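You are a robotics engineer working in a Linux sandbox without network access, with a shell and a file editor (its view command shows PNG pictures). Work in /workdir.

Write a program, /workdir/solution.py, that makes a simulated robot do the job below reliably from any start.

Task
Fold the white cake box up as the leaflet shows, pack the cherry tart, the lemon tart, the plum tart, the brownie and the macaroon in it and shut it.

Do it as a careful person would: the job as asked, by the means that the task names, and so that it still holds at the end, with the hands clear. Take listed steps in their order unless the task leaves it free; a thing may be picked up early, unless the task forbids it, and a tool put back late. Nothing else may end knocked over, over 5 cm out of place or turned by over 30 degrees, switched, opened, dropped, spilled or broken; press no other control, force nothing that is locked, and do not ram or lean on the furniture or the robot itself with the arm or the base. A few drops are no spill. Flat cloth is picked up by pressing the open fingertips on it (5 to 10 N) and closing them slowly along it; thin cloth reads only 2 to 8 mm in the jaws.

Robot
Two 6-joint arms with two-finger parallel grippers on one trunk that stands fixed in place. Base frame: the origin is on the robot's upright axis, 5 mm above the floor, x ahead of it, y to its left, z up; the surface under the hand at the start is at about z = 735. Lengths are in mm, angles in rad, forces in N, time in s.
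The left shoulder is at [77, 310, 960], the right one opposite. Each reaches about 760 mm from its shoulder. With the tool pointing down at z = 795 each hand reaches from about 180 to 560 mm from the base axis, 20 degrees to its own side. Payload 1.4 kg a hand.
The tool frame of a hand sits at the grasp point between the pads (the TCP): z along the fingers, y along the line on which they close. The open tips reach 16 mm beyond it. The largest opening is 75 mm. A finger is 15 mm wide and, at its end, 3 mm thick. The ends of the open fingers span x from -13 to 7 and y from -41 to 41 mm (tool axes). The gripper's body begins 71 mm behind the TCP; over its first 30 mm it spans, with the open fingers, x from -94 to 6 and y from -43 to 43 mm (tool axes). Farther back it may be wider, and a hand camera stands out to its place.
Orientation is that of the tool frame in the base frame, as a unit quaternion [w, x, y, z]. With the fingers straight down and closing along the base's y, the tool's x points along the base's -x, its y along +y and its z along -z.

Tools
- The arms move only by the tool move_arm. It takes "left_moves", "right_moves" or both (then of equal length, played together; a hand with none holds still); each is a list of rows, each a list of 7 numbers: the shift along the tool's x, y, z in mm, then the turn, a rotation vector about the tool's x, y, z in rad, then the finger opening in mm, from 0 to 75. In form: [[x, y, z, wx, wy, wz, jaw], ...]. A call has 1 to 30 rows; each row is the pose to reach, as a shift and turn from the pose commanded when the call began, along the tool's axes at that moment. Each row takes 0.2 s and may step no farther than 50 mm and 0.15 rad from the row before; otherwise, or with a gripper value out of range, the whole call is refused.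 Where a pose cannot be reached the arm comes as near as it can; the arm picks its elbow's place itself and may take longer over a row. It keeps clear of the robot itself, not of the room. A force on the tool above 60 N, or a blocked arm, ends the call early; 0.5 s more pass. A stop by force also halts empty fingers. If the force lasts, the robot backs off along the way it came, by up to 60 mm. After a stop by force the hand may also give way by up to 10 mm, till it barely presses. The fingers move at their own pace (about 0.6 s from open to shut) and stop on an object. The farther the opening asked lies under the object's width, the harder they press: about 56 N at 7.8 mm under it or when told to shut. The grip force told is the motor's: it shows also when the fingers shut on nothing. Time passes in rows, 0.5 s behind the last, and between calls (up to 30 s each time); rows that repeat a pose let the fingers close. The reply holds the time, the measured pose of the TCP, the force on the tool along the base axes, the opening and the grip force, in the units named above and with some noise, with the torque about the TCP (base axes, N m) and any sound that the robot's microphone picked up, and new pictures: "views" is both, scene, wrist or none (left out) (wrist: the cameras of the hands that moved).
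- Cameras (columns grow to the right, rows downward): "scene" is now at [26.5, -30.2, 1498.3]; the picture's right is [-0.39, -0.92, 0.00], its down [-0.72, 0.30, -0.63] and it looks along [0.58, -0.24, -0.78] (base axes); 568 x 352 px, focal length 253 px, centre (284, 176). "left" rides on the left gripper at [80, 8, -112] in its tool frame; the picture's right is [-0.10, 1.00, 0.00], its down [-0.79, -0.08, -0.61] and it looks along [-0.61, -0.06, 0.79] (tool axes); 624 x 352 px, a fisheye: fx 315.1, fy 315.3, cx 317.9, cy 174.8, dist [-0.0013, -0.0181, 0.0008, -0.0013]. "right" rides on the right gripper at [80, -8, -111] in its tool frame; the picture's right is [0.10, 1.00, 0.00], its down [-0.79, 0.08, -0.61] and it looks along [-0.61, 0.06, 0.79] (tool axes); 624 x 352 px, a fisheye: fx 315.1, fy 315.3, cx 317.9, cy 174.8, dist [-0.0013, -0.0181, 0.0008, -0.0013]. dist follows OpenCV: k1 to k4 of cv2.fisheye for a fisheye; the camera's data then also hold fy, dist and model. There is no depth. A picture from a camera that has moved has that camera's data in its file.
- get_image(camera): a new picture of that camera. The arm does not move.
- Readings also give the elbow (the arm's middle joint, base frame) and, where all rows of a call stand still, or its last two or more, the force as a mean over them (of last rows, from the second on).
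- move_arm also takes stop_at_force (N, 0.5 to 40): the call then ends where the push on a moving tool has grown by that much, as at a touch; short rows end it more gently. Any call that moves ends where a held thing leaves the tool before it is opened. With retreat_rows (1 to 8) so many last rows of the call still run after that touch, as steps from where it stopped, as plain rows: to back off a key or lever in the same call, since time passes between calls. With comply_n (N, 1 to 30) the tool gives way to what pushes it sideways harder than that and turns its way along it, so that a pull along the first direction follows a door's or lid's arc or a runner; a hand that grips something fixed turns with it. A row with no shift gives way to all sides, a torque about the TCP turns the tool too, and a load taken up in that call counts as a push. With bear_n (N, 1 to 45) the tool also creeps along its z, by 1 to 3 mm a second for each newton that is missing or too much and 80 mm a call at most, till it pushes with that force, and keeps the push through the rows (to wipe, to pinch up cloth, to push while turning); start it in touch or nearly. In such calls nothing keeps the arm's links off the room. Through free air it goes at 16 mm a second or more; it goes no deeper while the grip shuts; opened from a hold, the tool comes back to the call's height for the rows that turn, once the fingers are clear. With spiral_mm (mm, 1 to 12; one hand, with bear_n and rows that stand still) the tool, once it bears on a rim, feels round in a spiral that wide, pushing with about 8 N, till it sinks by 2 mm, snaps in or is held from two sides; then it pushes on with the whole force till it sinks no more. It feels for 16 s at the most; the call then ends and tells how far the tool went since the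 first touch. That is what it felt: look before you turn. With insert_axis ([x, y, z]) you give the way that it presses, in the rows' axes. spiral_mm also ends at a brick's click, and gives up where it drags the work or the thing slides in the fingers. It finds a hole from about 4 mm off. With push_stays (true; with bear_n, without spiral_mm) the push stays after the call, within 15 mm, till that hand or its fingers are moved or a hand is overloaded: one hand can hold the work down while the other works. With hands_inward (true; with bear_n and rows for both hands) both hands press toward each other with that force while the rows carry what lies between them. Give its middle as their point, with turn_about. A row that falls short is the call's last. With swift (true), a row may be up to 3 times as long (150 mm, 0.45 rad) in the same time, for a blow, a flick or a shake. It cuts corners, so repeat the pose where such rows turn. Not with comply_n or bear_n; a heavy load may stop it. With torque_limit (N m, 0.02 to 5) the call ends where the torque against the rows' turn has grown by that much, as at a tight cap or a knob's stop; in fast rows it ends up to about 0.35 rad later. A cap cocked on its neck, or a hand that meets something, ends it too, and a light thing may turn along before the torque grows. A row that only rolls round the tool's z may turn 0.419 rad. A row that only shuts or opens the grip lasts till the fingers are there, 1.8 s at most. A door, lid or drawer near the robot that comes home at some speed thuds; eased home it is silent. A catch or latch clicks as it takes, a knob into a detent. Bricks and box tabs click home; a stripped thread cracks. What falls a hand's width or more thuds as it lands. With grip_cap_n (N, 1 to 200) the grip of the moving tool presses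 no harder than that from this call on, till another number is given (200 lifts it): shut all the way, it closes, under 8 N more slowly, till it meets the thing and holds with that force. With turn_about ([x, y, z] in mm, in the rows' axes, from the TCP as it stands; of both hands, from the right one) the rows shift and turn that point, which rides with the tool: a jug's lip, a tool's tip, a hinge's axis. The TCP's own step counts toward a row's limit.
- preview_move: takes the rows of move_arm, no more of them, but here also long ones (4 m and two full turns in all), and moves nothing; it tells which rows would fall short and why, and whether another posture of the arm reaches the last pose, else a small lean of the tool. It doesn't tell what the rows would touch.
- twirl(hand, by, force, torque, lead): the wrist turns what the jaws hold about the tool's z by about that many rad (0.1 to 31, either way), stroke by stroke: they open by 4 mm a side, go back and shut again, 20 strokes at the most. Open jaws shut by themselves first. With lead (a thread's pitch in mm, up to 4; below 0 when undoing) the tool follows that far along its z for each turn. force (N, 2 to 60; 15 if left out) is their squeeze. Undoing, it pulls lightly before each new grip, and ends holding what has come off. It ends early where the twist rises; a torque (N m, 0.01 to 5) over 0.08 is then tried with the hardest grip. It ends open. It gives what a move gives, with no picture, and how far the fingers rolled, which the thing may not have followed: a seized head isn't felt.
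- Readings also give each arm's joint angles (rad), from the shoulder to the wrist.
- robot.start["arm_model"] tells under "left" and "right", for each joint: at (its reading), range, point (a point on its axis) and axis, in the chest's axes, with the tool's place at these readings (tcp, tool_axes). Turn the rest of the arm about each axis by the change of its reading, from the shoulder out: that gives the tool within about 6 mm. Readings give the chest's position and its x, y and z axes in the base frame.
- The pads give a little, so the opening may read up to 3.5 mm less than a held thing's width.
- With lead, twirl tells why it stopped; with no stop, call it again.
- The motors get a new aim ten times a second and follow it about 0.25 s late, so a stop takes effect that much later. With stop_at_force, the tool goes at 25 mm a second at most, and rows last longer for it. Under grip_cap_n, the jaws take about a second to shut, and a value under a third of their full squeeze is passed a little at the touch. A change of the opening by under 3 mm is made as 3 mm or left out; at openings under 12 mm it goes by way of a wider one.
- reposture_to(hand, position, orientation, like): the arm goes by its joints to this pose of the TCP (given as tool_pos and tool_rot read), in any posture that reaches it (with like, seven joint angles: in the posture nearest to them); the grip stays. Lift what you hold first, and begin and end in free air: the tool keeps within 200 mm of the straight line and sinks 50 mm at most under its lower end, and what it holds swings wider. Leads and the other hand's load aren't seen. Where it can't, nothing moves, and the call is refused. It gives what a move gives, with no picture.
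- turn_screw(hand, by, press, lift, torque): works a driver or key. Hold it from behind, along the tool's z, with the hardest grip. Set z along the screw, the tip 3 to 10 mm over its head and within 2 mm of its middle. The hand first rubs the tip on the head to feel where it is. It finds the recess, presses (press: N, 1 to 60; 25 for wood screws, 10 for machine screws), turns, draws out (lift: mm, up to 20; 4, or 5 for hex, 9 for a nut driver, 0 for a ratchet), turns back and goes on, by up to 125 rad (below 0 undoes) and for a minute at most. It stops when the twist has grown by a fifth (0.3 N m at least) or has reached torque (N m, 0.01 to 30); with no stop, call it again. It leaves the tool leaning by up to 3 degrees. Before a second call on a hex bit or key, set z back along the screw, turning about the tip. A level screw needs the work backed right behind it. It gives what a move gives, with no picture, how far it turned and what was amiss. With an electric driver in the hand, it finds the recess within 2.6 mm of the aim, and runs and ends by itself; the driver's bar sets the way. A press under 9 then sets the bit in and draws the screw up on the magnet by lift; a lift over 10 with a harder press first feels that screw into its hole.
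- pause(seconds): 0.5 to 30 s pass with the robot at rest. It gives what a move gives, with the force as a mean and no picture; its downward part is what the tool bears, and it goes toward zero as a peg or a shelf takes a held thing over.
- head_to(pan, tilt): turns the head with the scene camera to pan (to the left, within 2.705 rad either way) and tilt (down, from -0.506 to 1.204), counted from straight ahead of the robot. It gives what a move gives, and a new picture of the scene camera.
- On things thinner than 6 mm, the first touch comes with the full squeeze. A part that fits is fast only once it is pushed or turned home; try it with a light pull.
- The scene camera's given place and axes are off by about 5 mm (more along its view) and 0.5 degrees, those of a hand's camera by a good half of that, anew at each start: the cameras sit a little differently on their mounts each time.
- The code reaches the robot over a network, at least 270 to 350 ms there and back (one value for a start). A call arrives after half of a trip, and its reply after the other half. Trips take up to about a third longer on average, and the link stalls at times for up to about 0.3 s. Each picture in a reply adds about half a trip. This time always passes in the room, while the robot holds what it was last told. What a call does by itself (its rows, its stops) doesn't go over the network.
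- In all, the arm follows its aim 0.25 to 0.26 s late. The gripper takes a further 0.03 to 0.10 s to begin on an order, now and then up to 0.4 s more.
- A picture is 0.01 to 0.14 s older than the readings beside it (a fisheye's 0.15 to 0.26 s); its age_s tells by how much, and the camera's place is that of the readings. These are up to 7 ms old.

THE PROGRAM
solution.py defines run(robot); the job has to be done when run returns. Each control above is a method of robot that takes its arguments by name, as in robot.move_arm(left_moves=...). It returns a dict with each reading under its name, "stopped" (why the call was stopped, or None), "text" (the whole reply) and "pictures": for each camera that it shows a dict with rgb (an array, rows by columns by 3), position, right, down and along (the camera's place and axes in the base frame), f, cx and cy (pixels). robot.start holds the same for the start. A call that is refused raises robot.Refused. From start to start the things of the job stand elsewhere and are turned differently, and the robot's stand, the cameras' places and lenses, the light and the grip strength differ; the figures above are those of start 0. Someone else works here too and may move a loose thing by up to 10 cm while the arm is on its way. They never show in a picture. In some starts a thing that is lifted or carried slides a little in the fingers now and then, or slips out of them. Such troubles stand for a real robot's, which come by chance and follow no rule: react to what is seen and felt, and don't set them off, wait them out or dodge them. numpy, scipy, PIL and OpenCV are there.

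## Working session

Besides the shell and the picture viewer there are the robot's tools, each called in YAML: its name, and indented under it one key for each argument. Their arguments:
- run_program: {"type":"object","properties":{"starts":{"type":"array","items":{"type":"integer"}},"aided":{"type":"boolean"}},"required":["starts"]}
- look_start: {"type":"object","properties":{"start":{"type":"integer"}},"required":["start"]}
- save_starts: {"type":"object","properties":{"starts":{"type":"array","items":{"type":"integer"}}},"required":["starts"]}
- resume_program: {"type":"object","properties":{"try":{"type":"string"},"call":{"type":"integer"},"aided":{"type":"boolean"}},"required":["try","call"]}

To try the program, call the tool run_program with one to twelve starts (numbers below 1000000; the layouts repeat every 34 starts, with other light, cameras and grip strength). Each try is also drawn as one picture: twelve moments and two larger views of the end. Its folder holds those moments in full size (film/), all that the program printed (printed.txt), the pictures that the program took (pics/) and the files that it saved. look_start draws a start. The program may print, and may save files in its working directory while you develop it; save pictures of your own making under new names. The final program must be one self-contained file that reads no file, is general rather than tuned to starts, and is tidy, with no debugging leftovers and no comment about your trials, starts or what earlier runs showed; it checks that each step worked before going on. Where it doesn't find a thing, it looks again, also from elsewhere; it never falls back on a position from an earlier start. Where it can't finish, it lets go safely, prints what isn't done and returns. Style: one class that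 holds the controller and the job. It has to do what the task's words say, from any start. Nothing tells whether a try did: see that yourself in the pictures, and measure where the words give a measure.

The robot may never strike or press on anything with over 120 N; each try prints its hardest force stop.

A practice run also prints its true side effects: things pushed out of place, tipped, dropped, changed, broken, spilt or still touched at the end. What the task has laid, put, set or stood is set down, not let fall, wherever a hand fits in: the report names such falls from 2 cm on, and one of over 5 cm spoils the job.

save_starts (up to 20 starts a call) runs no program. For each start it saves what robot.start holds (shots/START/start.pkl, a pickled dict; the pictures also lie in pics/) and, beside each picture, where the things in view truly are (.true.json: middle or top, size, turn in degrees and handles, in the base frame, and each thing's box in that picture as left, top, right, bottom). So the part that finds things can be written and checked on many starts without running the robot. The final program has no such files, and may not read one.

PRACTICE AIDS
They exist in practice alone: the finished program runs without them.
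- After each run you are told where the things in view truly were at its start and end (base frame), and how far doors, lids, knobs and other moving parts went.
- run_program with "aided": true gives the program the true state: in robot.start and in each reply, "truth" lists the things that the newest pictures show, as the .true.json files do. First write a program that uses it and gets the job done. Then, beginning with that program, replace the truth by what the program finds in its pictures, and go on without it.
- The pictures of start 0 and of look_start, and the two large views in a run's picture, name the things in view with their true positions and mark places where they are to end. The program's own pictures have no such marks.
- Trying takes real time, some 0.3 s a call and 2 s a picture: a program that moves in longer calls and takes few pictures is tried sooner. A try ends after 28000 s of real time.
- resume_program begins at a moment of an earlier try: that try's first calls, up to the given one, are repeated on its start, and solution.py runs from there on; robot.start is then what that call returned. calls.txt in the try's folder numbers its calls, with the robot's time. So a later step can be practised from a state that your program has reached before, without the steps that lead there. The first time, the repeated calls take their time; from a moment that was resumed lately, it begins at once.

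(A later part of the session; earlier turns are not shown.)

```bash
cd /workdir && cat dev/p2_see.py dev/p3_fold.py
```

```text
    # ------------------------------------------------------------------ the box's model

    def box(self, x=None):
        return nudged(np.eye(4), np.r_[(self.x if x is None else x)[:5], 0]) @ pose(
            rotation(UP * (self.x if x is None else x)[5]))

    def angle(self, name):
        return self.x[CREASE[name]]

    def panel_poses(self, x=None):
        """Each panel's pose in the box frame."""
        x = self.x if x is None else x
        poses = {'floor': np.eye(4)}
        for name in NAMES[1:]:
            parent, point, away, _ = PANELS[name]
            point = np.array([*point, CARD / 2])
            R = rotation(np.array([away[1], -away[0], 0]) * np.radians(x[CREASE[name]]))
            poses[name] = poses[parent] @ pose(R, point - R @ point)
        return poses

    @staticmethod
    def carried(name):
        """Indices of a panel and of all that hang on it."""
        return [NAMES.index(name)] + [i for other in NAMES if PANELS[other][0] == name
                                      for i in CakeBoxPacker.carried(other)]

    @staticmethod
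    def rim_points():
        """Points along the blank's cut edges: panel index, u, v and the outward normal."""
        rows = []
        for index, name in enumerate(NAMES):
            for outline in SLOTS if name == 'floor' else [PANELS[name][3]]:
                outline = np.array(outline, float)
                for a, b in zip(outline, np.roll(outline, -1, 0)):
                    count = int(np.linalg.norm(b - a) / 4 + .1)
                    if count:
                        normal = unit([b[1] - a[1], a[0] - b[0]])
                        points = a + np.outer((np.arange(count) + .5) / count, b - a)
                        joined = np.any([inside(PANELS[other][3], points + .5 * normal)
                                         for other in NAMES if other != name], 0)
                        rows += [(index, *point, *normal) for point in points[~joined]]
        return np.array(rows)

    def visible_rims(self, eye, x):
        """The rim points that an eye sees, all in the box frame: panel index, point, normal, tangent."""
        poses = np.array(list(self.panel_poses(x).values()))
        index = self.rims[:, 0].astype(int)
        eyes = np.array([apply(inverse(M), eye) for M in poses])
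        flat = np.c_[self.rims[:, 1:3], np.where(eyes[index, 2] > CARD / 2, CARD, 0.)]
        points = np.einsum('nij,nj->ni', poses[index, :3, :3], flat) + poses[index, :3, 3]
        normals = np.einsum('nij,nj->ni', poses[index, :3, :2], self.rims[:, 3:5])
        seen = np.abs(eyes[index, 2] - CARD / 2) > .08 * np.linalg.norm(points - eye, axis=1)
        for i, name in enumerate(NAMES):
            local = apply(inverse(poses[i]), points)
            t = (eyes[i, 2] - CARD / 2) / (eyes[i, 2] - local[:, 2] + 1e-9)
            behind = np.flatnonzero((t > 0) & (t < .99) & (index != i) & seen)
            hits = eyes[i] + t[behind, None] * (local[behind] - eyes[i])
            seen[behind[inside(PANELS[name][3], hits)]] = False
        return index[seen], points[seen], normals[seen], np.cross(poses[index, :3, 2], normals)[seen]

    # ------------------------------------------------------------------ seeing

    def camera(self, name, picture, x=None):
        """A camera's true pose."""
        x = self.x if x is None else x
        axes = np.transpose([picture['right'], picture['down'], picture['along']])
        told = pose(Rotation.from_matrix(axes).as_matrix(), picture['position'])
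        if name == 'scene':
            return nudged(told, x[SLACK[name]])
        return self.tool(name, x) @ pose(p=self.mount[name]) @ inverse(self.read_tool(name)) @ told

    @staticmethod
    def hand_parts(jaw):
        """Convex parts of a hand, in its tool frame."""
        return [(FINGER + [0, jaw / 2, 0]) * [1, s, 1] for s in (1, -1)] + BODY

    def hidden(self, name, picture):
        """The pixels that the robot itself covers."""
        mask = np.zeros(picture['rgb'].shape[:2], np.uint8)
        to_camera = inverse(self.camera(name, picture))
        for hand in HANDS:
            parts = self.hand_parts(self.reading[hand + '_gripper_width'])
            parts = [apply(self.tool(hand), part) for part in (parts[:3] if hand == name else parts)]
            if hand != name:
                points = self.forward(hand, self.joints(hand))[2]
                ball = corners((-36, -36, -36), (36, 36, 36))
                parts += [np.vstack([a + ball, b + ball]) for a, b in zip(points[:-1], points[1:])]
            for part in parts:
                part = apply(to_camera, part)
                share = np.linspace(0, 1, 4)[:, None, None, None]
                part = (part[:, None] * share + part[None] * (1 - share)).reshape(-1, 3)
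                part = part[part[:, 2] > 20]
                if len(part) > 2:
                    pixels = np.clip(project(picture, part), -3000, 3000).astype(np.int32)
                    cv2.fillConvexPoly(mask, cv2.convexHull(pixels), 1)
        grow = 5 if name == 'scene' else 11
        return cv2.dilate(mask, np.ones((grow, grow), np.uint8)).astype(np.float32)

    @staticmethod
    def whiteness(picture):
        rgb = picture['rgb'].astype(np.float32)
        return np.log(cv2.GaussianBlur((rgb.min(2) + rgb.mean(2)) / 2, (0, 0), .7) + 60)

    def view_of_rims(self, name, picture, mask, x):
        """The rim points in a picture: panel index, base-frame point, pixel, outward pixel normal, weight."""
        camera, box = self.camera(name, picture, x), self.box(x)
        index, points, normals, tangents = self.visible_rims(apply(inverse(box), camera[:3, 3]), x)
        to_camera = inverse(camera) @ box
        local = apply(to_camera, points)
        pixels = project(picture, local)
        along = project(picture, apply(to_camera, points + tangents)) - pixels
        across = unit(np.c_[along[:, 1], -along[:, 0]])
        across *= np.sign(((project(picture, apply(to_camera, points + normals)) - pixels) * across).sum(1))[:, None]
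        keep = np.all((pixels > 3) & (pixels < np.array(mask.shape[::-1]) - 4), 1) & (unit(local)[:, 2] > .5)
        keep[keep] = mask[pixels[keep, 1].astype(int), pixels[keep, 0].astype(int)] == 0
        weight = np.minimum(1, np.linalg.norm(along, axis=1) * 4 / 3)
        return index[keep], apply(box, points[keep]), pixels[keep], across[keep], weight[keep]

    @staticmethod
    def edges_near(white, mask, pixels, across, reach):
        """For each pixel the way to the nearest good drop from card to background, and its strength."""
        steps = np.arange(-reach - 2, reach + 3.)
        line = pixels[:, None] + steps[None, :, None] * across[:, None]
        aside = 1.5 * np.c_[-across[:, 1], across[:, 0]][:, None]
        profile = (sample(white, line) + sample(white, line + aside) + sample(white, line - aside)) / 3
        drop = (profile[:, :-2] - profile[:, 2:]) * (sample(mask, line)[:, 1:-1] == 0)
        peak = (drop[:, 1:-1] >= drop[:, :-2]) & (drop[:, 1:-1] > drop[:, 2:])
        merit = peak * np.minimum(drop[:, 1:-1], .2) * (1 - .5 * (steps[2:-2] / reach) ** 2)
        best, row = merit.argmax(1), np.arange(len(pixels))
        a, b, c = drop[row, best], drop[row, best + 1], drop[row, best + 2]
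        way = steps[2:-2][best] + np.clip(.5 * (a - c) / (a - 2 * b + c - 1e-9), -.5, .5)
        return way, np.clip((b - .04) / .08, 0, 1) * (merit.max(1) > 0)

    def edge_jacobian(self, name, picture, x, index, points, pixels, across):
        """How far each rim pixel moves along its normal for each part of the state."""
        camera, box = self.camera(name, picture, x), self.box(x)
        to_camera = inverse(camera)
        slope = np.stack([((project(picture, apply(to_camera, points + .1 * e)) - pixels) * across).sum(1) * 10
                          for e in np.eye(3)], 1)
        J = np.zeros((len(points), len(x)))
        J[:, BOX] = np.c_[slope, np.cross(points - box[:3, 3], slope)]
        centre = camera[:3, 3] if name == 'scene' else self.tool(name, x)[:3, 3]
        J[:, SLACK[name]] = -np.c_[slope, np.cross(points - centre, slope)]
        if name != 'scene':
            J[:, OFFSETS[name]] = J[:, SLACK[name]] @ self.forward(name, self.joints(name))[1]
        for crease, M in list(self.panel_poses(x).items())[1:]:
            _, point, away, _ = PANELS[crease]
            axis, point = (box @ M)[:3, :3] @ [away[1], -away[0], 0], apply(box @ M, [*point, CARD / 2])
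            swing = (np.cross(axis, points - point) * slope).sum(1) * np.pi / 180
            J[:, CREASE[crease]] = swing * np.isin(index, self.carried(crease))
        return J

    def fit(self, views, x, reaches):
        """Fits the state to the card's edges in the views, starting from x.

        Returns the state, its covariance, and for each panel the weight of its rim that was found and in view.
        """
        prior = np.linalg.inv(self.P)
        tally = np.zeros((2, len(NAMES)))
        for reach in reaches:
            parts = []
            for name, picture, white, mask in views:
                index, points, pixels, across, weight = self.view_of_rims(name, picture, mask, x)
                if len(index):
                    near = max(2, reach // 3) if name == 'scene' else reach
                    way, strength = self.edges_near(white, mask, pixels, across, near)
                    J = self.edge_jacobian(name, picture, x, index, points, pixels, across)
                    parts.append((J, way, strength, weight, index, np.full(len(way), near)))
            if not parts:
                return self.x, self.P, tally
            J, way, strength, weight, index, near = (np.concatenate(part) for part in zip(*parts))
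            step = np.zeros(len(x))
            for share in (1, 1 / 2, 1 / 3, 1 / 4, 1 / 4):
                w = strength * weight / (1 + ((way - J @ step) / (share * near + .3)) ** 2) ** 2 / np.maximum(2, near / 2) ** 2
                information = J.T @ (J * w[:, None]) + prior
                step = np.linalg.solve(information, J.T @ (w * way) - prior @ (x - self.x))
            x = x + step
        found = (strength > .2) & (np.abs(way - J @ step) < 1.5)
        tally = np.array([np.bincount(index, weight * found, len(NAMES)), np.bincount(index, weight, len(NAMES))])
        return x, np.linalg.inv(information), tally

    def views(self, pictures):
        return [(name, picture, self.whiteness(picture), self.hidden(name, picture))
                for name, picture in pictures.items()]

    def loosen(self, shift=0., turn=0., **creases):
        """Tells the filter that the box may have slid, or that creases are near new angles: name=(angle, spread)."""
        self.P[[0, 1, 5], [0, 1, 5]] += np.array([shift, shift, np.radians(turn)]) ** 2
        for name, (angle, spread) in creases.items():
            i = CREASE[name]
            self.P[i] = self.P[:, i] = 0
            self.x[i], self.P[i, i] = angle, spread ** 2

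    @staticmethod
    def apex_near(picture, pixel):
        """The end of the dark finger that points up towards this pixel, and its contrast."""
        left, top = np.round(pixel).astype(int) - 18
        grey = cv2.resize(picture['rgb'][top:top + 42, left:left + 37].astype(np.float32).mean(2), None,
                          fx=4, fy=4, interpolation=cv2.INTER_CUBIC)
        dark, light = np.percentile(grey[-12:], 8), np.percentile(grey[:72], 20)
        count, labels = cv2.connectedComponents((grey < (dark + light) / 2).astype(np.uint8))
        rows, columns = np.nonzero(labels == np.bincount(labels[-1], labels[-1] > 0, count).argmax())
        end = [columns[rows <= rows.min() + 8].mean() + .5, rows.min()]
        return np.array([left, top]) + np.array(end) / 4 - .5, (light - dark) * (rows.min() > 0)

    def find_fingertips(self, hand, picture):
        """Learns where the camera sits against the fingertips, from a picture of them over the white card."""
        self.mount[hand] = np.zeros(3)
        to_camera = inverse(self.camera(hand, picture)) @ self.tool(hand)
        tips = np.array([[6.5, s * (self.reading[hand + '_gripper_width'] / 2 + 1.25), 16] for s in (1, -1)])
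        pixels = project(picture, apply(to_camera, tips))
        seen, contrast = zip(*(self.apex_near(picture, pixel) for pixel in pixels))
        J = np.stack([(project(picture, apply(to_camera, tips - e)) - pixels).ravel() for e in np.eye(3)], 1)
        off = (seen - pixels).ravel()
        mount = np.linalg.solve(J.T @ J + .04 * np.eye(3), J.T @ off)
        good = min(contrast) > 50 and np.abs(J @ mount - off).max() < 1.5 and np.abs(mount).max() < 7
        self.mount[hand] = mount * good
        return good

    # ------------------------------------------------------------------ bending a flap against a braced finger

    def crease(self, name, along=0.):
        """A frame on the underside of a panel's crease: x along it, y away from the parent, z up from the parent."""
        parent, point, away, _ = PANELS[name]
        R = np.array([[away[1], -away[0], 0], [*away, 0], UP]).T
        return self.box() @ self.panel_poses()[parent] @ pose(R, [*point, 0]) @ pose(p=[along, 0, 0])

    @staticmethod
    def astride(frame, stance, inset, tilt, jaw, height=0., press=0.):
        """The inner fingertip on the card inside a crease, the outer one beyond it and raised by the tilt."""
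        R = about([1, 0, 0], tilt) @ about([0, 1, 0], -stance.flip * stance.pitch)
        foot = np.array([0, -inset - 2.5, CARD + height + .1 * abs(stance.pitch)])
        M = frame @ pose(R, foot) @ pose(np.diag([-stance.flip, stance.flip, -1.]), [0, jaw / 2 + 2.5, 0]) @ pose(p=-TIP)
        force = -press * frame[:3, 2]
        return Way(M, jaw, np.r_[force, np.cross(apply(frame, foot) - M[:3, 3], force)])

    def profile(self, name):
        """Length and angle of a flap out to the corner that a finger takes; how far out and up the flap reaches."""
        poses = self.panel_poses()
        to_crease = inverse(self.crease(name)) @ self.box()
        chain = {'top': ('top', 'inner'), 'front': ('front', 'top', 'inner')}.get(name, (name,))
        ends = [apply(to_crease @ poses[part], [*(np.add(PANELS[part][1], LENGTH[part] * np.array(PANELS[part][2]))), CARD / 2])
                for part in chain]
        y, z = ends[int(name == 'top' or name == 'front' and self.angle(name) < FLAT)][1:] - [0, CARD / 2]
        return np.hypot(y, z), np.degrees(np.arctan2(z, y)), max(0., *(end[1] for end in ends)), max(end[2] for end in ends)

    @staticmethod
    def stroke(length, inset, start, target):
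        """Tilts, jaw openings and flap angles of a stroke.

        The hand first rolls the flap up without sliding on its edge; if the flap is then steep enough
        to slide, the jaws close on to the target.
        """
        def edge(angle, tilt):
            """The opening at which the outer finger touches the flap, and how far up the finger its edge lies."""
            ends = np.array([[0, 0, -CARD / 2], [0, length, -CARD / 2]]) @ about([1, 0, 0], angle).T
            root, end = (ends + [0, inset + 2.5, -CARD / 2]) @ about([1, 0, 0], tilt)
            at_tip = root[1] + (end[1] - root[1]) * np.clip(-root[2] / (end[2] - root[2] + 1e-9), 0, 1)
            return max(end[1], at_tip if angle > 90 else 0) - 2.5, end[2]

        first = -np.degrees(np.arctan2(CARD, length + inset + 6)) if start < FLAT else 0.
        path, angle = [], start
        for tilt in np.linspace(first, TILT, 9):
            while angle < min(target, 88 + tilt) and edge(angle + .5, tilt)[1] <= edge(start, first)[1]:
                angle += .5
            path.append((tilt, edge(angle, tilt)[0], angle))
        if angle > TILT + 42:
            path += [(TILT, edge(step, TILT)[0], step) for step in np.linspace(angle, target, int(abs(target - angle) / 9) + 2)[1:]]
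        return path

    def stroke_plan(self, name, stance, target):
        """The path of the flap's next stroke, the height to come from, and the maker of its waypoints."""
        length, start, extent, height = self.profile(name)
        inset = min(36., 68 - extent)
        path = self.stroke(length, inset, max(0., start), target + start - self.angle(name))
        return path, height + 14, partial(self.astride, self.crease(name, stance.along), stance, inset)

    def balance(self, hand, at, tilt):
        """Rolls the pressing hand till both fingertips bear on what is under them."""
        step, last = 1.8, 0
        for _ in range(6):
            force, moment = self.reading[hand + '_ft_force'][2], 1000 * np.array(self.reading[hand + '_moment'])
            axis = unit(gap(at(0, 75.).pose, at(10, 75.).pose)[3:])
            off = moment @ axis / (75 * max(force, 10)) + .07
            step /= 2 if off * last < 0 else 1
            if abs(off) < .2 or step < .4:
                break
            tilt, last = tilt + step * np.clip(off, -.6, .6), off
            self.move(**{hand: [at(tilt, 75., press=PRESS)]}, hold=1)
        return tilt

    def bend(self, name, stance, target, stay=False):
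        """One stroke on a flap. Returns the angle that it should have reached."""
        hand = stance.hand
        path, high, at = self.stroke_plan(name, stance, target)
        if np.linalg.norm(gap(self.goal[hand].pose, at(0, 75., high).pose) * [1, 1, .3, 100, 100, 100]) > 25:
            self.survey(self.travel(hand, at(0, 75., high + 15).pose, 75., hold=2, views='wrist'))
            path, high, at = self.stroke_plan(name, stance, target)
        tilt = 1.3 * path[0][0]
        ways = [at(tilt, 75., high), at(tilt, 75., 5), at(tilt, 75., -1)._replace(speed=30), at(tilt, 75., press=PRESS)]
        ways = [way._replace(speed=way.speed or 100) for way in ways]
        if tilt:
            self.move(**{hand: ways}, hold=1)
            tilt, ways = self.balance(hand, at, tilt), []
        roll = [at(step, jaw, press=PRESS)._replace(jaw=jaw - 9 * (angle < path[-1][2] - 5 or angle < TILT + 42))
                for step, jaw, angle in [(tilt, *path[0][1:])] * 4 + path[1:]]
        for i in range(len(roll) - 2, -1, -1):
            roll[i] = roll[i]._replace(jaw=max(roll[i].jaw, roll[-1].jaw))
        done = path[-1][2] > TILT + 42
        self.bent = self.move(**{hand: ways + roll}, speed=45, hold=8 if done else 1, grip=13, views=self.debug_views)
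        if stay:
            return at
        jaw = self.reading[hand + '_gripper_width']
        away = [at(TILT, min(jaw + 15, 75.), press=PRESS), at(TILT / 2, 65., press=PRESS / 2), at(0, 75., press=8), at(0, 75., 3)]
        reply = self.move(**{hand: away + [at(0, 75., self.profile(name)[0] + 45 * (name == 'front') + 20)]},
                          speed=90, hold=2, grip=200, views='wrist')
        reached = path[-1][2] - path[0][2] + self.angle(name)
        self.loosen(3, 1.5, **{name: (max(self.angle(name), SET * (reached - FLEX)), 8)})
        self.survey(reply)
        return reached

    # ------------------------------------------------------------------ the ears

    def ear_plan(self, name, stance):
        """For each sweep of an ear about a braced finger: its path and the maker of its waypoints."""
        signs = np.sign([*PANELS[name][1], 1])
        lean = stance.pitch if stance.flip * signs[0] * signs[1] < 0 else 44 - stance.pitch

        def at(foot, heading, *arguments):
            out = about(UP, heading)[:, 0] * signs
            frame = self.box() @ pose(np.array([np.cross(out, UP), out, UP]).T, foot * signs)
            return self.astride(frame, stance, -2.5, 6, *arguments)

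        return [(np.array(path), partial(at, (u - shift * lean, v, 0))) for (u, v), shift, path in EAR_SWEEPS]

    def fold_ear(self, name, stance):
        hand = stance.hand
        sweeps = self.ear_plan(name, stance)[int(self.angle(name) > 45):]
        path, at = sweeps[0]
        self.survey(self.travel(hand, at(*path[0], 62).pose, 75., hold=2, views='wrist'))
        ways = [at(*path[0], 5)._replace(speed=100)]
        for path, at in sweeps:
            ways += [at(*path[0], 4), at(*path[0], -1)._replace(speed=30), at(*path[0], 0, 20)]
            ways += [at(*step, 0, 20) for step in np.linspace(path[:-1], path[1:], 4, axis=1)[:, 1:].reshape(-1, 2)]
            self.bent = self.move(**{hand: ways}, speed=70, hold=4, grip=11, views=self.debug_views)
            self.move(**{hand: [at(path[-1, 0] - 6, 60., 0, 20), at(70, 75., 0, 10), at(60, 75., 3)]}, speed=90, grip=200)
            ways = []
        reply = self.move(**{hand: [at(60, 75., 70)]}, speed=120, hold=2, views='wrist')
        self.loosen(6, 4, **{name: (80, 8)})
        self.survey(reply)
```

```bash
cd /workdir && cat dev/dbg.py dev/exp.py dev/mk.sh dev/fake.py
```

```text
import pickle, time
from PIL import Image
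np.set_printoptions(precision=1,suppress=True,linewidth=220)
TN={'right front ear':'fearR','left front ear':'fearL','right back ear':'bearR','left back ear':'bearL','right side':'sideR','left side':'sideL','front wall':'front','wall top':'top','inner wall':'inner','back wall':'back','lid':'lid','lid flap':'flap','right lid wing':'wingR','left lid wing':'wingL'}
class Dev(CakeBoxPacker):
    def __init__(s,robot):
        s.log=[]; s.truth={}; s.tt={}; s.n=0; s.ncall=0; s.tag=''
        super().__init__(robot); s.resumed=False
        if 'STATE' in globals():
            import base64,zlib; st=pickle.loads(zlib.decompress(base64.b64decode(STATE))); s.__dict__.update(st); s.goal={h:Way(*g) for h,g in s.goal.items()}; s.resumed=True; s.reading.update(robot.start if not FAKE(s) else {})
        s.note(robot.start if not(s.resumed and FAKE(s)) else {}); s.log.append(('start',robot.start,None))
    debug_views='wrist'
    def survey(s,r):
        if not FAKE(s): sync(s,r)
    def state(s):
        import copy; d={k:copy.deepcopy(v) for k,v in s.__dict__.items() if k not in('robot','bent','log','rims','skin','hulls','goal','reading','resumed')}
        d['goal']={h:tuple(g) for h,g in s.goal.items()}; d['reading']={k:v for k,v in s.reading.items() if k not in('pictures','truth','text')}; return d
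    def note(s,r):
        for t in r.get('truth',[]):
            n=t['name'].replace('white cake box ',''); n=TN.get(n,n); s.truth[n]=t; s.tt[n]=s.ncall
    def call(s,name,**a):
        pre=s.state(); r=super().call(name,**a); s.ncall+=1; s.note(r)
        s.log.append((name,r,dict(pre=pre,n=s.ncall,x=s.x.copy(),P=s.P.astype(np.float32) if r.get('pictures') else None,tag=s.tag,args=a,mount=dict(s.mount))))
        for l in r['text'].split('\n'):
            if ('sound' in l or 'reach' in l or 'heard' in l or 'click' in l) : print('  !!',s.ncall,l[:150])
        if r['stopped']: print('  !! stopped',s.ncall,r['stopped'])
        return r
    def tangles(s,fresh=True):
        return ' '.join(f"{n}={s.truth[n]['now']:.0f}" for n in NAMES[1:] if n in s.truth and (s.tt[n]==s.ncall or not fresh) and abs(s.truth[n]['now'])>=.5)
    def tbox(s):
        b=s.truth.get('white cake box'); return f"box{[int(v) for v in b['centre']]} y{b['yaw']:.0f} t{b['tilt']}"
    def truth_init(s):
        b=s.truth['white cake box']; s.x[:3]=np.array(b['centre'])-[0,0,1.5]; s.x[5]=np.radians(b['yaw'])
        s.P[[0,1,2,5],[0,1,2,5]]=np.array([.5,.5,.5,.005])**2
    def truth_angles(s,sd=1):
        s.loosen(**{n:(s.truth[n]['now'],sd) for n in NAMES[1:] if n in s.truth})
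    def overlay(s,name,pic,x=None,k=2):
        x=s.x if x is None else x; mask=s.hidden(name,pic)
        im=cv2.resize(pic['rgb'],None,fx=k,fy=k,interpolation=cv2.INTER_CUBIC)
        cs,_=cv2.findContours(cv2.resize(mask.astype(np.uint8),None,fx=k,fy=k),cv2.RETR_LIST,cv2.CHAIN_APPROX_NONE); cv2.drawContours(im,cs,-1,(0,0,255),1)
        idx,P,uv,n,w=s.view_of_rims(name,pic,mask,x)
        if len(idx):
            way,st=s.edges_near(s.whiteness(pic),mask,uv,n,3)
            for p,g in zip(uv,(st>.2)&(abs(way)<1.5)): cv2.circle(im,tuple(int(v) for v in (p+.5)*k),1,(0,255,0) if g else (255,0,0),-1)
        return im
    def save(s):
        s.log.append(('end',{},dict(pre=s.state(),n=s.ncall+1))); pickle.dump(s.log,open('log.pkl','wb'))
    def inbox(s,h,tip=(0.5,0,16)):
        return apply(inverse(s.box())@s.tool(h),tip)
    def say(s,tag,h,tip=(0.5,0,16)):
        g=apply(inverse(s.box())@s.goal[h].pose,tip)
        print(f"{s.ncall:3d} {tag}: goal",g,'is',s.inbox(h,tip),'F',s.box()[:3,:3].T@s.reading[h+'_ft_force'],s.tangles(),s.tbox() if s.tt.get('white cake box')==s.ncall else '')
    def see(s,r,reaches=(24,16,10,6,4,3),only=None):
        v=s.views({k:p for k,p in r['pictures'].items() if only is None or k in only})
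        s.x,s.P,t=s.fit(v,s.x.copy(),reaches); (t[0].sum()<.85*t[1].sum() or not getattr(s,'quiet',0)) and print('   fit',t.sum(1),'box',s.x[:3],round(np.degrees(s.x[5]),1))
    def at(s,p,xdir,lean=(0,0),tip=(0.5,0,16)):
        """box-frame tip position; xdir: tool x heading (deg, box frame); lean: (u,v) degrees that the hand leans toward"""
        R=about(UP,xdir)@np.diag([1.,-1,-1]); R=rotation(np.radians([-lean[1],lean[0],0]))@R
        return s.box()@pose(R,np.array(p,float)-R@tip)
def run(robot):
    s=Dev(robot)
    try: exp(s)
    except Exception as e:
        import traceback; traceback.print_exc(file=__import__('sys').stdout)
    s.save()
PARK={h:pose(np.diag([-1.,1,-1]),[250,480*k,1000]) for h,k in (('left',1),('right',-1))}
def calib(s,h):
    for k,(d,rolls) in enumerate(((205,(0,40,-40,80,-80)),(260,(70,-70,40,-40)))):
        r=s.travel(h,s.vantage(h,s.box()[:3,3],d,rolls),75,hold=2,views='wrist')
        if r['pictures'] and not k: print('tips',s.find_fingertips(h,r['pictures'][h]),s.mount[h])
        s.see(r)
def FAKE(s): return type(s.robot).__name__=='Fake'
def panel(s,name,**ang):
    x=s.x.copy()
    for k,v in ang.items(): x[CREASE[k]]=v
    return s.box()@s.panel_poses(x)[name]
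def axes(s,heading,lean=(0,0)): return s.at((0,0,0),heading,lean)[:3,:3]
def against(R,point,normal,depth=14,force=0.):
    P=np.array([[x,y,-d] for d in (0,depth) for x in (-6-.97*d,6) for y in (-2.5-.2*d,2.5+.2*d)])@R.T
    tip=point-normal*(P@normal).min(); M=pose(R,tip-R@TIP); F=-force*normal
    return Way(M,0.,np.r_[F,np.cross(point-M[:3,3],F)])
def hold_way(s,uv,R,z=0,f=0): return against(R,apply(s.box(),[*uv,3+z]),UP,0,f)
def hold(s,h,uv,R,press=25):
    w=lambda z,f=0: hold_way(s,uv,R,z,f)
    r=s.travel(h,w(60).pose,0,hold=2,views='wrist'); s.see(r)
    s.move(**{h:[w(6),w(-1)._replace(speed=30),w(0,press)]},speed=100,hold=1)
    return lambda: s.move(**{h:[w(0,4),w(4),w(70)]},speed=120)
def choose(s,name,target=120,hands=HANDS):
    pts=s.obstacles(False); best=[]; isear='ear' in name
    for h in hands:
      for f in (1,-1):
        for al in ((0,) if name in('top','front') or isear else (-50,-25,0,25,50)):
          for pitch in ((0,12,-12,22) if not isear else (6,0,-8,14,22) if f*np.prod(np.sign(PANELS[name][1]))<0 else (26,20)):
            st=Stance(h,f,al,pitch)
            if isear:
                ways=[w for path,at in s.ear_plan(name,st) for w in(at(*path[0],55),at(*path[0],0,20),at(*path[-1],0,20))]; sg=np.sign(PANELS[name][1]); p0=6+20*(f*sg[0]*sg[1]>0)
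            else:
                path,high,at=s.stroke_plan(name,st,target); ways=[at(0,75,60),at(-4,75,press=PRESS),at(TILT,55,press=PRESS),at(TILT,18,press=PRESS)]; p0=0
            best.append((round(s.room(h,ways,pts)),abs(al)/20+abs(pitch-p0)/3,st))
    best.sort(key=lambda b:-min(b[0],25)+b[1]); print(name,'choice',best[0]); return best[0][2]
def angs(s,names=('front','top','inner','fearR','fearL','sideR','sideL')): return ' '.join(f"{n}={s.truth[n]['now']:.0f}" for n in names if n in s.truth)
def fold(s,name,target,want,st=None,tries=4):
    st=st or choose(s,name,target,('right',))
    for k in range(tries):
        n=s.ncall; a=s.bend(name,st,target); t={TN.get(x['name'].replace('white cake box ','')):x.get('now') for x in s.bent.get('truth',[])}
        print(f"{n}-{s.ncall} {name} plan {a:.0f} was {t.get(name)} w {s.bent[st.hand+'_gripper_width']} g {s.bent[st.hand+'_grasp_force']} -> {s.angle(name):.0f}",s.tbox())
        if s.angle(name)>want: break
def sync(s,r=None):
    b=s.truth['white cake box']
    if s.tt['white cake box']==s.ncall and not FAKE(s):
        i=[0,1,5]; s.P[i]=0; s.P[:,i]=0; s.x[:2]=b['centre'][:2]; s.x[5]=np.radians(b['yaw']); s.P[i,i]=np.array([1,1,.008])**2
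    s.truth_angles()
    if r: s.see(r)
def tipway(C,flip,pitch,finger,sz,lean,jaw,force=(0,0)):
    """the end of the inner (-1) or outer (1) finger's pad at (s,z); force (s,z) exerted"""
    R=about([1,0,0],-lean)@about([0,1,0],-flip*pitch); p=np.array([0,-sz[0],sz[1]])
    M=C@pose(R,p+about([1,0,0],-lean)[:,2]*.1*abs(pitch))@pose(np.diag([-flip,flip,-1.]),[0,-finger*jaw/2,0])@pose(p=-TIP)
    F=C[:3,:3]@[0,-force[0],force[1]]
    return Way(M,float(jaw),np.r_[F,np.cross(apply(C,p)-M[:3,3],F)])
def D(a): return np.array([-np.cos(np.radians(a)),np.sin(np.radians(a))])
def where(s,h,C,tag):
    w=s.reading[h+'_gripper_width']; M=inverse(C)@s.tool(h); a,b=sorted([apply(M,(0.5,k*w/2,16))[1:]*[-1,1] for k in(1,-1)],key=lambda p:p[0])
    print(f"{s.ncall} {tag}: out",a,'in',b,f"w {w:.1f} g {s.reading[h+'_grasp_force']:.1f} F",(C[:3,:3].T@s.reading[h+'_ft_force'])*[1,-1,1],s.tangles(),s.tbox())
def E(a): return np.array([np.cos(np.radians(a)),np.sin(np.radians(a))])
def pushway(s,st,b,l,d,tilt,jaw=0,f=0,off=0):
    C=s.crease('back',st.along); p=[0,1.5]+41*E(b)+d*E(b+l)+(1.5+off)*E(b+l-90)
    w=s.astride(C,st,-p[0]-2.5,tilt,float(jaw),p[1]-CARD); F=C[:3,:3]@[0,*(f*E(b+l+90))]
    return w._replace(push=np.r_[F,np.cross(apply(C,[0,*p])-w.pose[:3,3],F)])
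def pinchway(s,flip,b,l,fl,jaw,back=0):
    M=panel(s,'flap',back=b,lid=l,flap=fl)@pose(np.array([[-flip,0,0],[0,0,-flip],[0,-1,0.]]).T,[0,290.5+13+back,1.5])@pose(p=-TIP)
    return Way(M,float(jaw))
def exp(s):
    Dev.quiet=True; sync(s); h='right'
    for name in('wingL','wingR'): fold(s,name,158,78)
    st=choose(s,'flap',135,(h,)); fold(s,'flap',135,60,st); print('creased',s.ncall)
    if FAKE(s): s.truth['flap']={'now':70}
    R=axes(s,0,(20,-15)); hold(s,'left',(20,-35),R,20); print('held',s.ncall)
    def go(tag,*ways,**k):
        r=s.move(**{h:list(ways)},speed=k.pop('speed',80),hold=k.pop('hold',2),views='both',**k); print(s.ncall,tag,'off',s.box()[:3,:3].T@gap(s.goal[h].pose,s.tool(h))[:3],angs(s,('back','lid','flap','wingL','wingR','bearL','bearR','sideL')),s.tbox())
    f=s.angle('flap'); p=partial(pinchway,s,st.flip)
    s.travel(h,p(0,0,f,30,45).pose,30)
    go('pinch',p(0,0,f,30),p(0,0,f,0),hold=4,grip=15)
    go('lift',*[p(b,0,f-b*.15,0) for b in np.linspace(0,36,7)])
    go('lift',*[p(b,0,f-b*.15,0) for b in np.linspace(36,70,7)])
    go('open',p(70,0,f-10,50),p(70,0,f-10,50),p(70,0,f-10,50,50),grip=200,hold=4)
#!/bin/bash
# mk.sh [expfile] [run folder, call number to resume after]
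cd /workdir; cat dev/p[0-9]*_*.py dev/dbg.py > dev/lib.py; cat dev/lib.py ${1:-dev/exp.py} > solution.py
if [ -n "$2" ]; then python3 - "$2" "$3" >> solution.py <<'P'
import sys,pickle,base64,zlib
L=pickle.load(open(sys.argv[1]+'/log.pkl','rb')); e=[e for _,_,e in L if e and e['n']==int(sys.argv[2])+1][0]
print('STATE=%r'%base64.b64encode(zlib.compress(pickle.dumps(e['pre']))))
P
fi
python3 -c "import solution"
"""kinematic stand-in for the robot, to catch slips in the code before a real try"""
import sys,pickle,copy; sys.path.insert(0,'/workdir'); sys.path.insert(0,'/workdir/dev')
import numpy as np, json, os
import solution as S
class Fake:
    class Refused(Exception): pass
    fake=True
    def __init__(s,n):
        s.start=pickle.load(open(f'/workdir/shots/{n}/start.pkl','rb'))
        s.start['truth']=[t for c in('scene','left','right') for t in json.load(open(f'/workdir/shots/{n}/pics/000_{c}.true.json'))['things']]
        s.r={k:v for k,v in s.start.items() if k!='pictures'}; s.k=S.CakeBoxPacker(s); s.T={h:s.k.forward(h,s.k.aim[h])[0] for h in S.HANDS}; s.a=dict(s.k.aim); s.r['t']=0.
        if hasattr(S,'STATE'):
            import base64,zlib; st=pickle.loads(zlib.decompress(base64.b64decode(S.STATE))); s.r=dict(st['reading'],text='',stopped=None); s.T={h:s.k.forward(h,st['aim'][h])[0] for h in S.HANDS}; s.a=dict(st['aim'])
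    def rep(s): return {**s.r,'pictures':{}}
    def move_arm(s,views=None,**kw):
        for h in S.HANDS:
            rows=kw.get(h+'_moves')
            if not rows: continue
            assert len(rows)<=30; prev=np.eye(4); n=len(rows)
            for r in rows:
                M=S.pose(S.rotation(r[3:6]),r[:3]); g=S.gap(prev,M); prev=M
                assert np.linalg.norm(g[:3])<=50 and np.linalg.norm(g[3:])<=.15,g
                assert 0<=r[6]<=75
                S.SPAN+=[[-.06],[.06]]; q=s.k.solve(h,s.T[h]@M); S.SPAN-=[[-.06],[.06]]
                assert q is not None; s.a[h]=np.clip(s.a[h],q-S.JOINT_LAG,q+S.JOINT_LAG)
            s.T[h]=s.T[h]@M; s.r[h+'_joint angles']=np.insert(s.a[h],2,0).tolist(); s.r[h+'_tool_pos']=s.k.forward(h,s.a[h])[0][:3,3].tolist(); s.r[h+'_gripper_width']=r[6]
        s.r['t']+=n*.2+.9
        return s.rep()
    def __getattr__(s,n): return lambda **k: s.rep()
if __name__=='__main__':
    os.chdir('/tmp')
    for a in sys.argv[1:]:
        f=Fake(int(a)); S.run(f); print('== start',a,'time',round(f.r['t']))
```

```bash
cd /workdir && cat > dev/exp.py <<'E'
def E(a): return np.array([np.cos(np.radians(a)),np.sin(np.radians(a))])
def withx(s,fn,**ang):
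    old=s.x.copy()
    for k,v in ang.items(): s.x[CREASE[k]]=v
    try: return fn()
    finally: s.x=old
def wingway(s,name,flip,pitch,b,jaw,up=0,d=55,l=0,a=85):
    al=(127.5+d-209)*(-1 if name=='wingR' else 1)
    C=withx(s,lambda:s.crease(name,al),back=b,lid=l)
    w=tipway(C,flip,pitch,0,np.array([0,1.5])+(14)*D(a),90-a,jaw)
    return w._replace(pose=w.pose@pose(p=[0,0,-up]))
def exp(s):
    Dev.quiet=True; sync(s); h='right'
    for name in('wingL','wingR','flap'): fold(s,name,158,78)
    print('creased',s.ncall)
    if FAKE(s):
        for n in('wingL','wingR','flap'): s.x[CREASE[n]]=80
    R=axes(s,0,(0,-30)); hold(s,'left',(-20,-25),R,20); print('held',s.ncall)
    def go(tag,*ways,**k):
        r=s.move(**{h:list(ways)},speed=k.pop('speed',60),hold=k.pop('hold',2),views='both',**k); print(s.ncall,tag,'off',s.box()[:3,:3].T@gap(s.goal[h].pose,s.tool(h))[:3],np.degrees(s.box()[:3,:3].T@gap(s.goal[h].pose,s.tool(h))[3:]),angs(s,('back','lid','flap','wingL','wingR','bearL','bearR','sideL','sideR')),s.tbox())
    if FAKE(s):
      for pitch in (20,30,40):
        p=partial(wingway,s,'wingR',1,pitch)
        print(pitch,[(round(s.ease(h,p(b,0))),round(s.clearance(h,p(b,0),withx(s,lambda:np.vstack([apply(s.box()@M,s.skin[n]) for n,M in s.panel_poses().items() if n!='wingR']),back=b)))) for b in (0,30,60,90)], (s.box()[:3,:3].T@p(0,0).pose[:3,:3]).T.tolist()[0])
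    p=partial(wingway,s,'wingR',1,35)
    s.travel(h,p(0,30,45).pose,30)
    go('pinch',p(0,30),p(0,0),hold=4,grip=40)
    for a,b in((0,15),(15,30),(30,60),(60,90)): go('lift',*[p(b,0) for b in np.linspace(a,b,7)])
    go('open',p(90,24),p(90,24),p(90,24,30),grip=200,hold=4)
E
dev/mk.sh dev/exp.py runs/036_start5 107 && python3 dev/fake.py 5
```

```text
wingL choice (24, 0.0, Stance(hand='right', flip=-1, along=0, pitch=0))
107-113 wingL plan 158 was None w 15.230498701787717 g 0.0 -> 89 box[418, -166, 752] y-159 t0
wingR choice (28, 5.25, Stance(hand='right', flip=-1, along=25, pitch=12))
113-119 wingR plan 158 was None w 15.230498701787692 g 0.0 -> 89 box[418, -166, 752] y-159 t0
flap choice (60, 1.25, Stance(hand='right', flip=-1, along=25, pitch=0))
119-123 flap plan 74 was None w 54.03439985983564 g 0.0 -> 37 box[418, -166, 752] y-159 t0
123-126 flap plan 158 was None w 15.462018308928371 g 0.0 -> 89 box[418, -166, 752] y-159 t0
creased 126
held 128
20 [(-1000, -1000), (31, 12), (149, 12), (89, -4)] [-0.029809019626150856, 0.9396926207860277, -0.34071865342128566]
30 [(-1000, -1000), (3, 12), (121, 12), (128, 8)] [-0.04357787137374605, 0.8660254037847005, -0.4980973490454244]
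40 [(-1000, -1000), (-1000, 14), (94, 14), (171, 14)] [-0.056022631551119646, 0.7660444431194269, -0.6403416087682684]
Traceback (most recent call last):
  File "/workdir/solution.py", line 858, in run
    try: exp(s)
         ~~~^^^
  File "/workdir/solution.py", line 945, in exp
    s.travel(h,p(0,30,45).pose,30)
    ~~~~~~~~^^^^^^^^^^^^^^^^^^^^^^
  File "/workdir/solution.py", line 426, in travel
    return self.move(**{hand: self.route(hand, target, jaw)}, **options)
                              ~~~~~~~~~~^^^^^^^^^^^^^^^^^^^
  File "/workdir/solution.py", line 421, in route
    raise Trouble(f'there is no clear way for the {hand} hand')
solution.Trouble: there is no clear way for the right hand
== start 5 time 490
```

```bash
cd /workdir && python3 - <<'E'
import json
for t in json.load(open('shots/5/pics/000_scene.true.json'))['things']:
    if 'white cake box ' not in t['name']: print(t)
E
tail -c 1500 runs/036_start5/printed.txt; ls runs/036_start5; cat dev/exp_click.py dev/exp_roll.py
```

```text
{'name': 'white cake box', 'centre': [427.0, -176.0, 751.0], 'size': [193.0, 173.0, 3.0], 'yaw': -161.0, 'tilt': 0, 'foot_top_z': [750.0, 753.0], 'box': [305, 152, 381, 211]}
{'name': 'cherry tart', 'centre': [368.0, 200.0, 773.0], 'size': [46.0, 46.0, 22.0], 'yaw': 180.0, 'tilt': 0, 'foot_top_z': [762.0, 783.0], 'box': [197, 181, 214, 198]}
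{'name': 'lemon tart', 'centre': [448.0, 199.0, 773.0], 'size': [46.0, 46.0, 22.0], 'yaw': -143.0, 'tilt': 0, 'foot_top_z': [762.0, 783.0], 'box': [200, 157, 217, 173]}
{'name': 'plum tart', 'centre': [528.0, 198.0, 773.0], 'size': [46.0, 46.0, 22.0], 'yaw': -106.0, 'tilt': 0, 'foot_top_z': [762.0, 783.0], 'box': [204, 134, 220, 150]}
{'name': 'brownie', 'centre': [403.0, 125.0, 774.0], 'size': [40.0, 40.0, 24.0], 'yaw': -172.0, 'tilt': 0, 'foot_top_z': [762.0, 786.0], 'box': [226, 170, 242, 187]}
{'name': 'macaroon', 'centre': [493.0, 124.0, 774.0], 'size': [42.0, 42.0, 25.0], 'yaw': 180.0, 'tilt': 0, 'foot_top_z': [762.0, 787.0], 'box': [229, 145, 244, 159]}
   fit [ 77.3 115.3] box [ 420.  -165.   749.3] -159.1
102 down: out [-17.9   8.7] in [21.7  8.6] w 39.6 g 0.2 F [-6.3  1.6  1.8] front=90 top=71 inner=106 sideR=89 fearR=90 bearR=76 sideL=90 bearL=66 box[420, -165, 752] y-159 t0
       [89.5, 70.6, 106.5]
at 102
103 pinch: out [-1.2  8.6] in [7.2 8.6] w 8.4 g 53.8 F [ 2.2 -1.9  0. ] front=90 top=71 inner=109 back=-0 sideR=88 fearR=90 bearR=76 sideL=88 bearL=65 box[421, -164, 752] y-159 t0
       [89.9, 71.1, 109.2]
104 press: out [-1.7  6.1] in [6.7 6. ] w 8.4 g 54.1 F [ 4.3  0.1 23. ] front=90 top=72 inner=109 sideR=88 fearR=90 bearR=76 sideL=88 bearL=65 box[421, -164, 752] y-159 t0
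       [90.0, 71.5, 108.8]
105 in: out [0.4 5.9] in [9.6 5.2] w 9.2 g 53.7 F [ 2.3 -4.8 21.5] front=91 top=77 inner=104 sideR=88 fearR=90 bearR=76 sideL=88 bearL=65 box[420, -167, 751] y-159 t0
       [90.6, 76.7, 103.9]
106 out: out [-2.5  5.9] in [5.9 6.5] w 8.4 g 53.9 F [-2.9  1.7 23.4] front=90 top=75 inner=105 back=-1 sideR=88 fearR=90 bearR=76 sideL=88 bearL=65 box[420, -166, 759] y-159 t5
       [89.7, 75.0, 105.4]
  !! 107 heard: click, click
107 open: out [-16.6  67.4] in [23.9 67.5] w 40.5 g 0.0 F [ 0.8 -0.8 -0.6] front=89 top=82 inner=97 sideR=88 fearR=90 bearR=76 sideL=88 bearL=65 box[418, -166, 752] y-159 t0
       [89.3, 82.3, 96.6]
calls.txt
film
film.png
log.pkl
pics
printed.txt
solution.py
def exp(s):
    Dev.quiet=True; sync(s); h='right'
    s.travel('left',PARK['left'])
    C=s.crease('front',0)
    def w(z,lean,jaw,f=0):
        M=C@pose(about([1,0,0],-lean),[0,-3.4,z])@pose(np.diag([-1,1,-1.]))@pose(p=-TIP); return Way(M,float(jaw),np.r_[0,0,-f,0,0,0.])
    def go(tag,*ways,**k):
        r=s.move(**{h:list(ways)},speed=k.pop('speed',45),hold=k.pop('hold',3),views='wrist',**k); where(s,h,s.crease('front'),tag); print('      ',[s.truth[n]['now'] for n in('front','top','inner')])
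    r=s.travel(h,w(65,0,40).pose,40,hold=2,views='wrist'); sync(s,r); C=s.crease('front',0)
    go('down',w(8,0,40)); print('at',s.ncall)
    go('pinch',w(8,0,0),hold=5,grip=200)
    go('press',w(8,0,0,20))
    go('in',w(8,-8,0,20))
    go('out',w(8,6,0,20))
    go('open',w(8,0,0),w(8,0,40),w(8,0,40),w(70,0,40))
def rollover(s):
    R=Stance('right',1,0,0); best=[]
    pts=s.obstacles(False)
    for ur,ul in ((50,-45),):
      for pr in (0,12):
        for pl in (0,12,-12):
          for fl in (1,-1):
            sr=Stance('right',1,-ur,pr); sl=Stance('left',fl,-ul,pl)
            ar=partial(s.astride,s.crease('front',sr.along),sr,34); al=partial(s.astride,s.crease('front',sl.along)@pose(about(UP,180),[0,0,-CARD]),sl,6)
            o=ar(38,52,press=PRESS)
            if s.ease('right',o)<0: continue
            best.append((round(s.room('left',[al(56,75,40),al(56,75,press=20),al(32,47,press=20),al(15,20,press=20)],pts,o)),sr,sl))
    best.sort(key=lambda b:-b[0]); print(*best[:4],sep='\n'); _,sr,sl=best[0]
    s.travel('left',PARK['left']); ar=s.bend('front',sr,93,stay=True); w=s.reading['right_gripper_width']; print(s.ncall,'front held',s.tangles(),w,s.reading['right_grasp_force'])
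    return sr,sl
def roll2(s,sl):
    h='left'; sync(s)
    if FAKE(s): s.loosen(front=(91,1),top=(70,1))
    al=lambda *a,**k: s.astride(s.crease('front',sl.along)@pose(about(UP,180),[0,0,-CARD]),sl,*a,**k)
    r=s.travel(h,al(60,56,75,40).pose,75,hold=2,views='wrist'); sync(s,r); print('above',s.ncall)
    def go(tag,*ways,**k):
        r=s.move(**{h:list(ways)},speed=k.pop('speed',45),hold=k.pop('hold',1),views='wrist',**k); where(s,h,s.crease('front'),tag)
    go('land',al(6,56,75,8),al(6,56,75,-1)._replace(speed=30),al(6,56,75,press=20),speed=80)
    P=[(56,75),(48,67),(40,57),(32,47),(25,37),(18,27),(15,20)]
    for a,b in zip(P,P[1:]): go(f'roll {b}',*[al(6,*p,press=20) for p in np.linspace(a,b,4)[1:]],grip=13)
    go('pinch',al(3,15,3,press=4),hold=4,grip=13)
    go('pinch',al(3,15,3,press=4),hold=4,grip=30)
    go('open',al(3,15,35,press=0),al(8,15,35,10),al(45,30,35,70),grip=200)
    w=s.goal['right']; r=s.move(right=[w._replace(jaw=75.)]*3+[Way(w.pose),Way(pose(p=[0,0,80])@w.pose)],grip=200,speed=80,hold=2,views='wrist'); print(s.tangles())
def exp(s):
    Dev.quiet=True; sync(s)
    sr,sl=Stance('right',1,-50,12),Stance('left',-1,45,0)
    s.bend('front',sr,84,stay=True); print(s.ncall,'front held',s.tangles(),s.reading['right_gripper_width'],s.goal['right'].jaw,s.reading['right_grasp_force']); where(s,'right',s.crease('front'),'R')
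    roll2(s,sl)
```

View /workdir/shots/5/pics/000_scene.png

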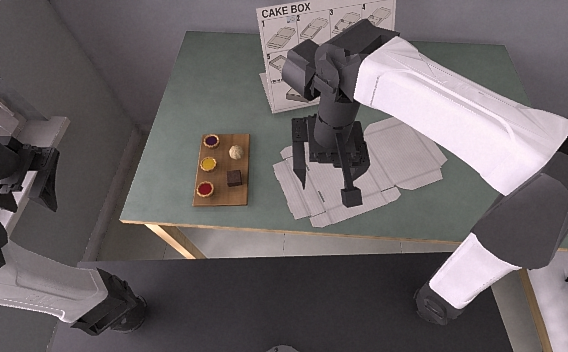

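```bash
cd /workdir && python3 - <<'E'
t=open('dev/exp.py').read()
t=t.replace("def exp(s):","""def shift(s,h,xy,yaw,flip,pitch=0):
    w=lambda z,jaw: tipway(s.crease('front',0),flip,pitch,0,(3.4,z),0,jaw)
    r=s.travel(h,w(65,40).pose,40,hold=2,views='wrist'); sync(s,r)
    s.move(**{h:[w(18,40),w(18,0)]},speed=80,hold=5,grip=25)
    a=s.x[[0,1,5]].copy(); b=np.array([*xy,a[2]+np.radians((yaw-np.degrees(a[2])+180)%360-180)]); ways=[]
    for p in np.linspace(a,b,8): s.x[[0,1,5]]=p; ways.append(w(18,0))
    s.move(**{h:ways},speed=70,hold=2)
    r=s.move(**{h:[w(18,40)]*3+[w(80,40)]},speed=80,hold=2,grip=200,views='wrist'); sync(s,r); print(s.ncall,'shifted',s.tbox(),s.tangles())
def exp(s):""")
t=t.replace("    R=axes(s,0,(0,-30))","    shift(s,'right',(420,-60),180,-1)\n    R=axes(s,0,(0,-30))")
open('dev/exp.py','w').write(t)
E
dev/mk.sh dev/exp.py runs/036_start5 107 && python3 dev/fake.py 5
```

```text
wingL choice (24, 0.0, Stance(hand='right', flip=-1, along=0, pitch=0))
107-113 wingL plan 158 was None w 15.230498701787717 g 0.0 -> 89 box[418, -166, 752] y-159 t0
wingR choice (28, 5.25, Stance(hand='right', flip=-1, along=25, pitch=12))
113-119 wingR plan 158 was None w 15.230498701787692 g 0.0 -> 89 box[418, -166, 752] y-159 t0
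flap choice (60, 1.25, Stance(hand='right', flip=-1, along=25, pitch=0))
119-123 flap plan 74 was None w 54.03439985983564 g 0.0 -> 37 box[418, -166, 752] y-159 t0
123-126 flap plan 158 was None w 15.462018308928371 g 0.0 -> 89 box[418, -166, 752] y-159 t0
creased 126
Traceback (most recent call last):
  File "/workdir/solution.py", line 858, in run
    try: exp(s)
         ~~~^^^
  File "/workdir/solution.py", line 945, in exp
    shift(s,'right',(420,-60),180,-1)
    ~~~~~^^^^^^^^^^^^^^^^^^^^^^^^^^^^
  File "/workdir/solution.py", line 933, in shift
    r=s.travel(h,w(65,40).pose,40,hold=2,views='wrist'); sync(s,r)
  File "/workdir/solution.py", line 426, in travel
    return self.move(**{hand: self.route(hand, target, jaw)}, **options)
                              ~~~~~~~~~~^^^^^^^^^^^^^^^^^^^
  File "/workdir/solution.py", line 421, in route
    raise Trouble(f'there is no clear way for the {hand} hand')
solution.Trouble: there is no clear way for the right hand
== start 5 time 480
```

```bash
cd /workdir && sed -i "s/(420,-60),180,-1)/(420,-60),180,1,8)/" dev/exp.py && dev/mk.sh dev/exp.py runs/036_start5 107 && python3 dev/fake.py 5 | tail -14
```

```text
    try: exp(s)
         ~~~^^^
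  File "/workdir/solution.py", line 946, in exp
    R=axes(s,0,(0,-30)); hold(s,'left',(-20,-25),R,20); print('held',s.ncall)
                         ~~~~^^^^^^^^^^^^^^^^^^^^^^^^^
  File "/workdir/solution.py", line 881, in hold
    r=s.travel(h,w(60).pose,0,hold=2,views='wrist'); s.see(r)
  File "/workdir/solution.py", line 426, in travel
    return self.move(**{hand: self.route(hand, target, jaw)}, **options)
                              ~~~~~~~~~~^^^^^^^^^^^^^^^^^^^
  File "/workdir/solution.py", line 421, in route
    raise Trouble(f'there is no clear way for the {hand} hand')
solution.Trouble: there is no clear way for the left hand
== start 5 time 494
```

```bash
cd /workdir && python3 - <<'E'
t=open('dev/exp.py').read()
t=t.replace("    R=axes(s,0,(0,-30))","    s.travel(h,wingway(s,'wingR',1,35,0,30,45).pose,30)\n    R=axes(s,-30,(15,-25))")
t=t.replace("    s.travel(h,p(0,30,45).pose,30)\n","")
open('dev/exp.py','w').write(t)
E
dev/mk.sh dev/exp.py runs/036_start5 107 && python3 dev/fake.py 5 | tail -14
```

```text
    try: exp(s)
         ~~~^^^
  File "/workdir/solution.py", line 956, in exp
    for a,b in((0,15),(15,30),(30,60),(60,90)): go('lift',*[p(b,0) for b in np.linspace(a,b,7)])
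                                                ~~^^^^^^^^^^^^^^^^^^^^^^^^^^^^^^^^^^^^^^^^^^^^^^
  File "/workdir/solution.py", line 949, in go
    r=s.move(**{h:list(ways)},speed=k.pop('speed',60),hold=k.pop('hold',2),views='both',**k); print(s.ncall,tag,'off',s.box()[:3,:3].T@gap(s.goal[h].pose,s.tool(h))[:3],np.degrees(s.box()[:3,:3].T@gap(s.goal[h].pose,s.tool(h))[3:]),angs(s,('back','lid','flap','wingL','wingR','bearL','bearR','sideL','sideR')),s.tbox())
  File "/workdir/solution.py", line 308, in move
    aims = {hand: np.vstack([self.aim[hand], self.aims(hand, own)]) for hand, own in rows.items()}
                                             ~~~~~~~~~^^^^^^^^^^^
  File "/workdir/solution.py", line 296, in aims
    raise Trouble(f'the {hand} arm cannot reach a pose')
solution.Trouble: the right arm cannot reach a pose
== start 5 time 522
```

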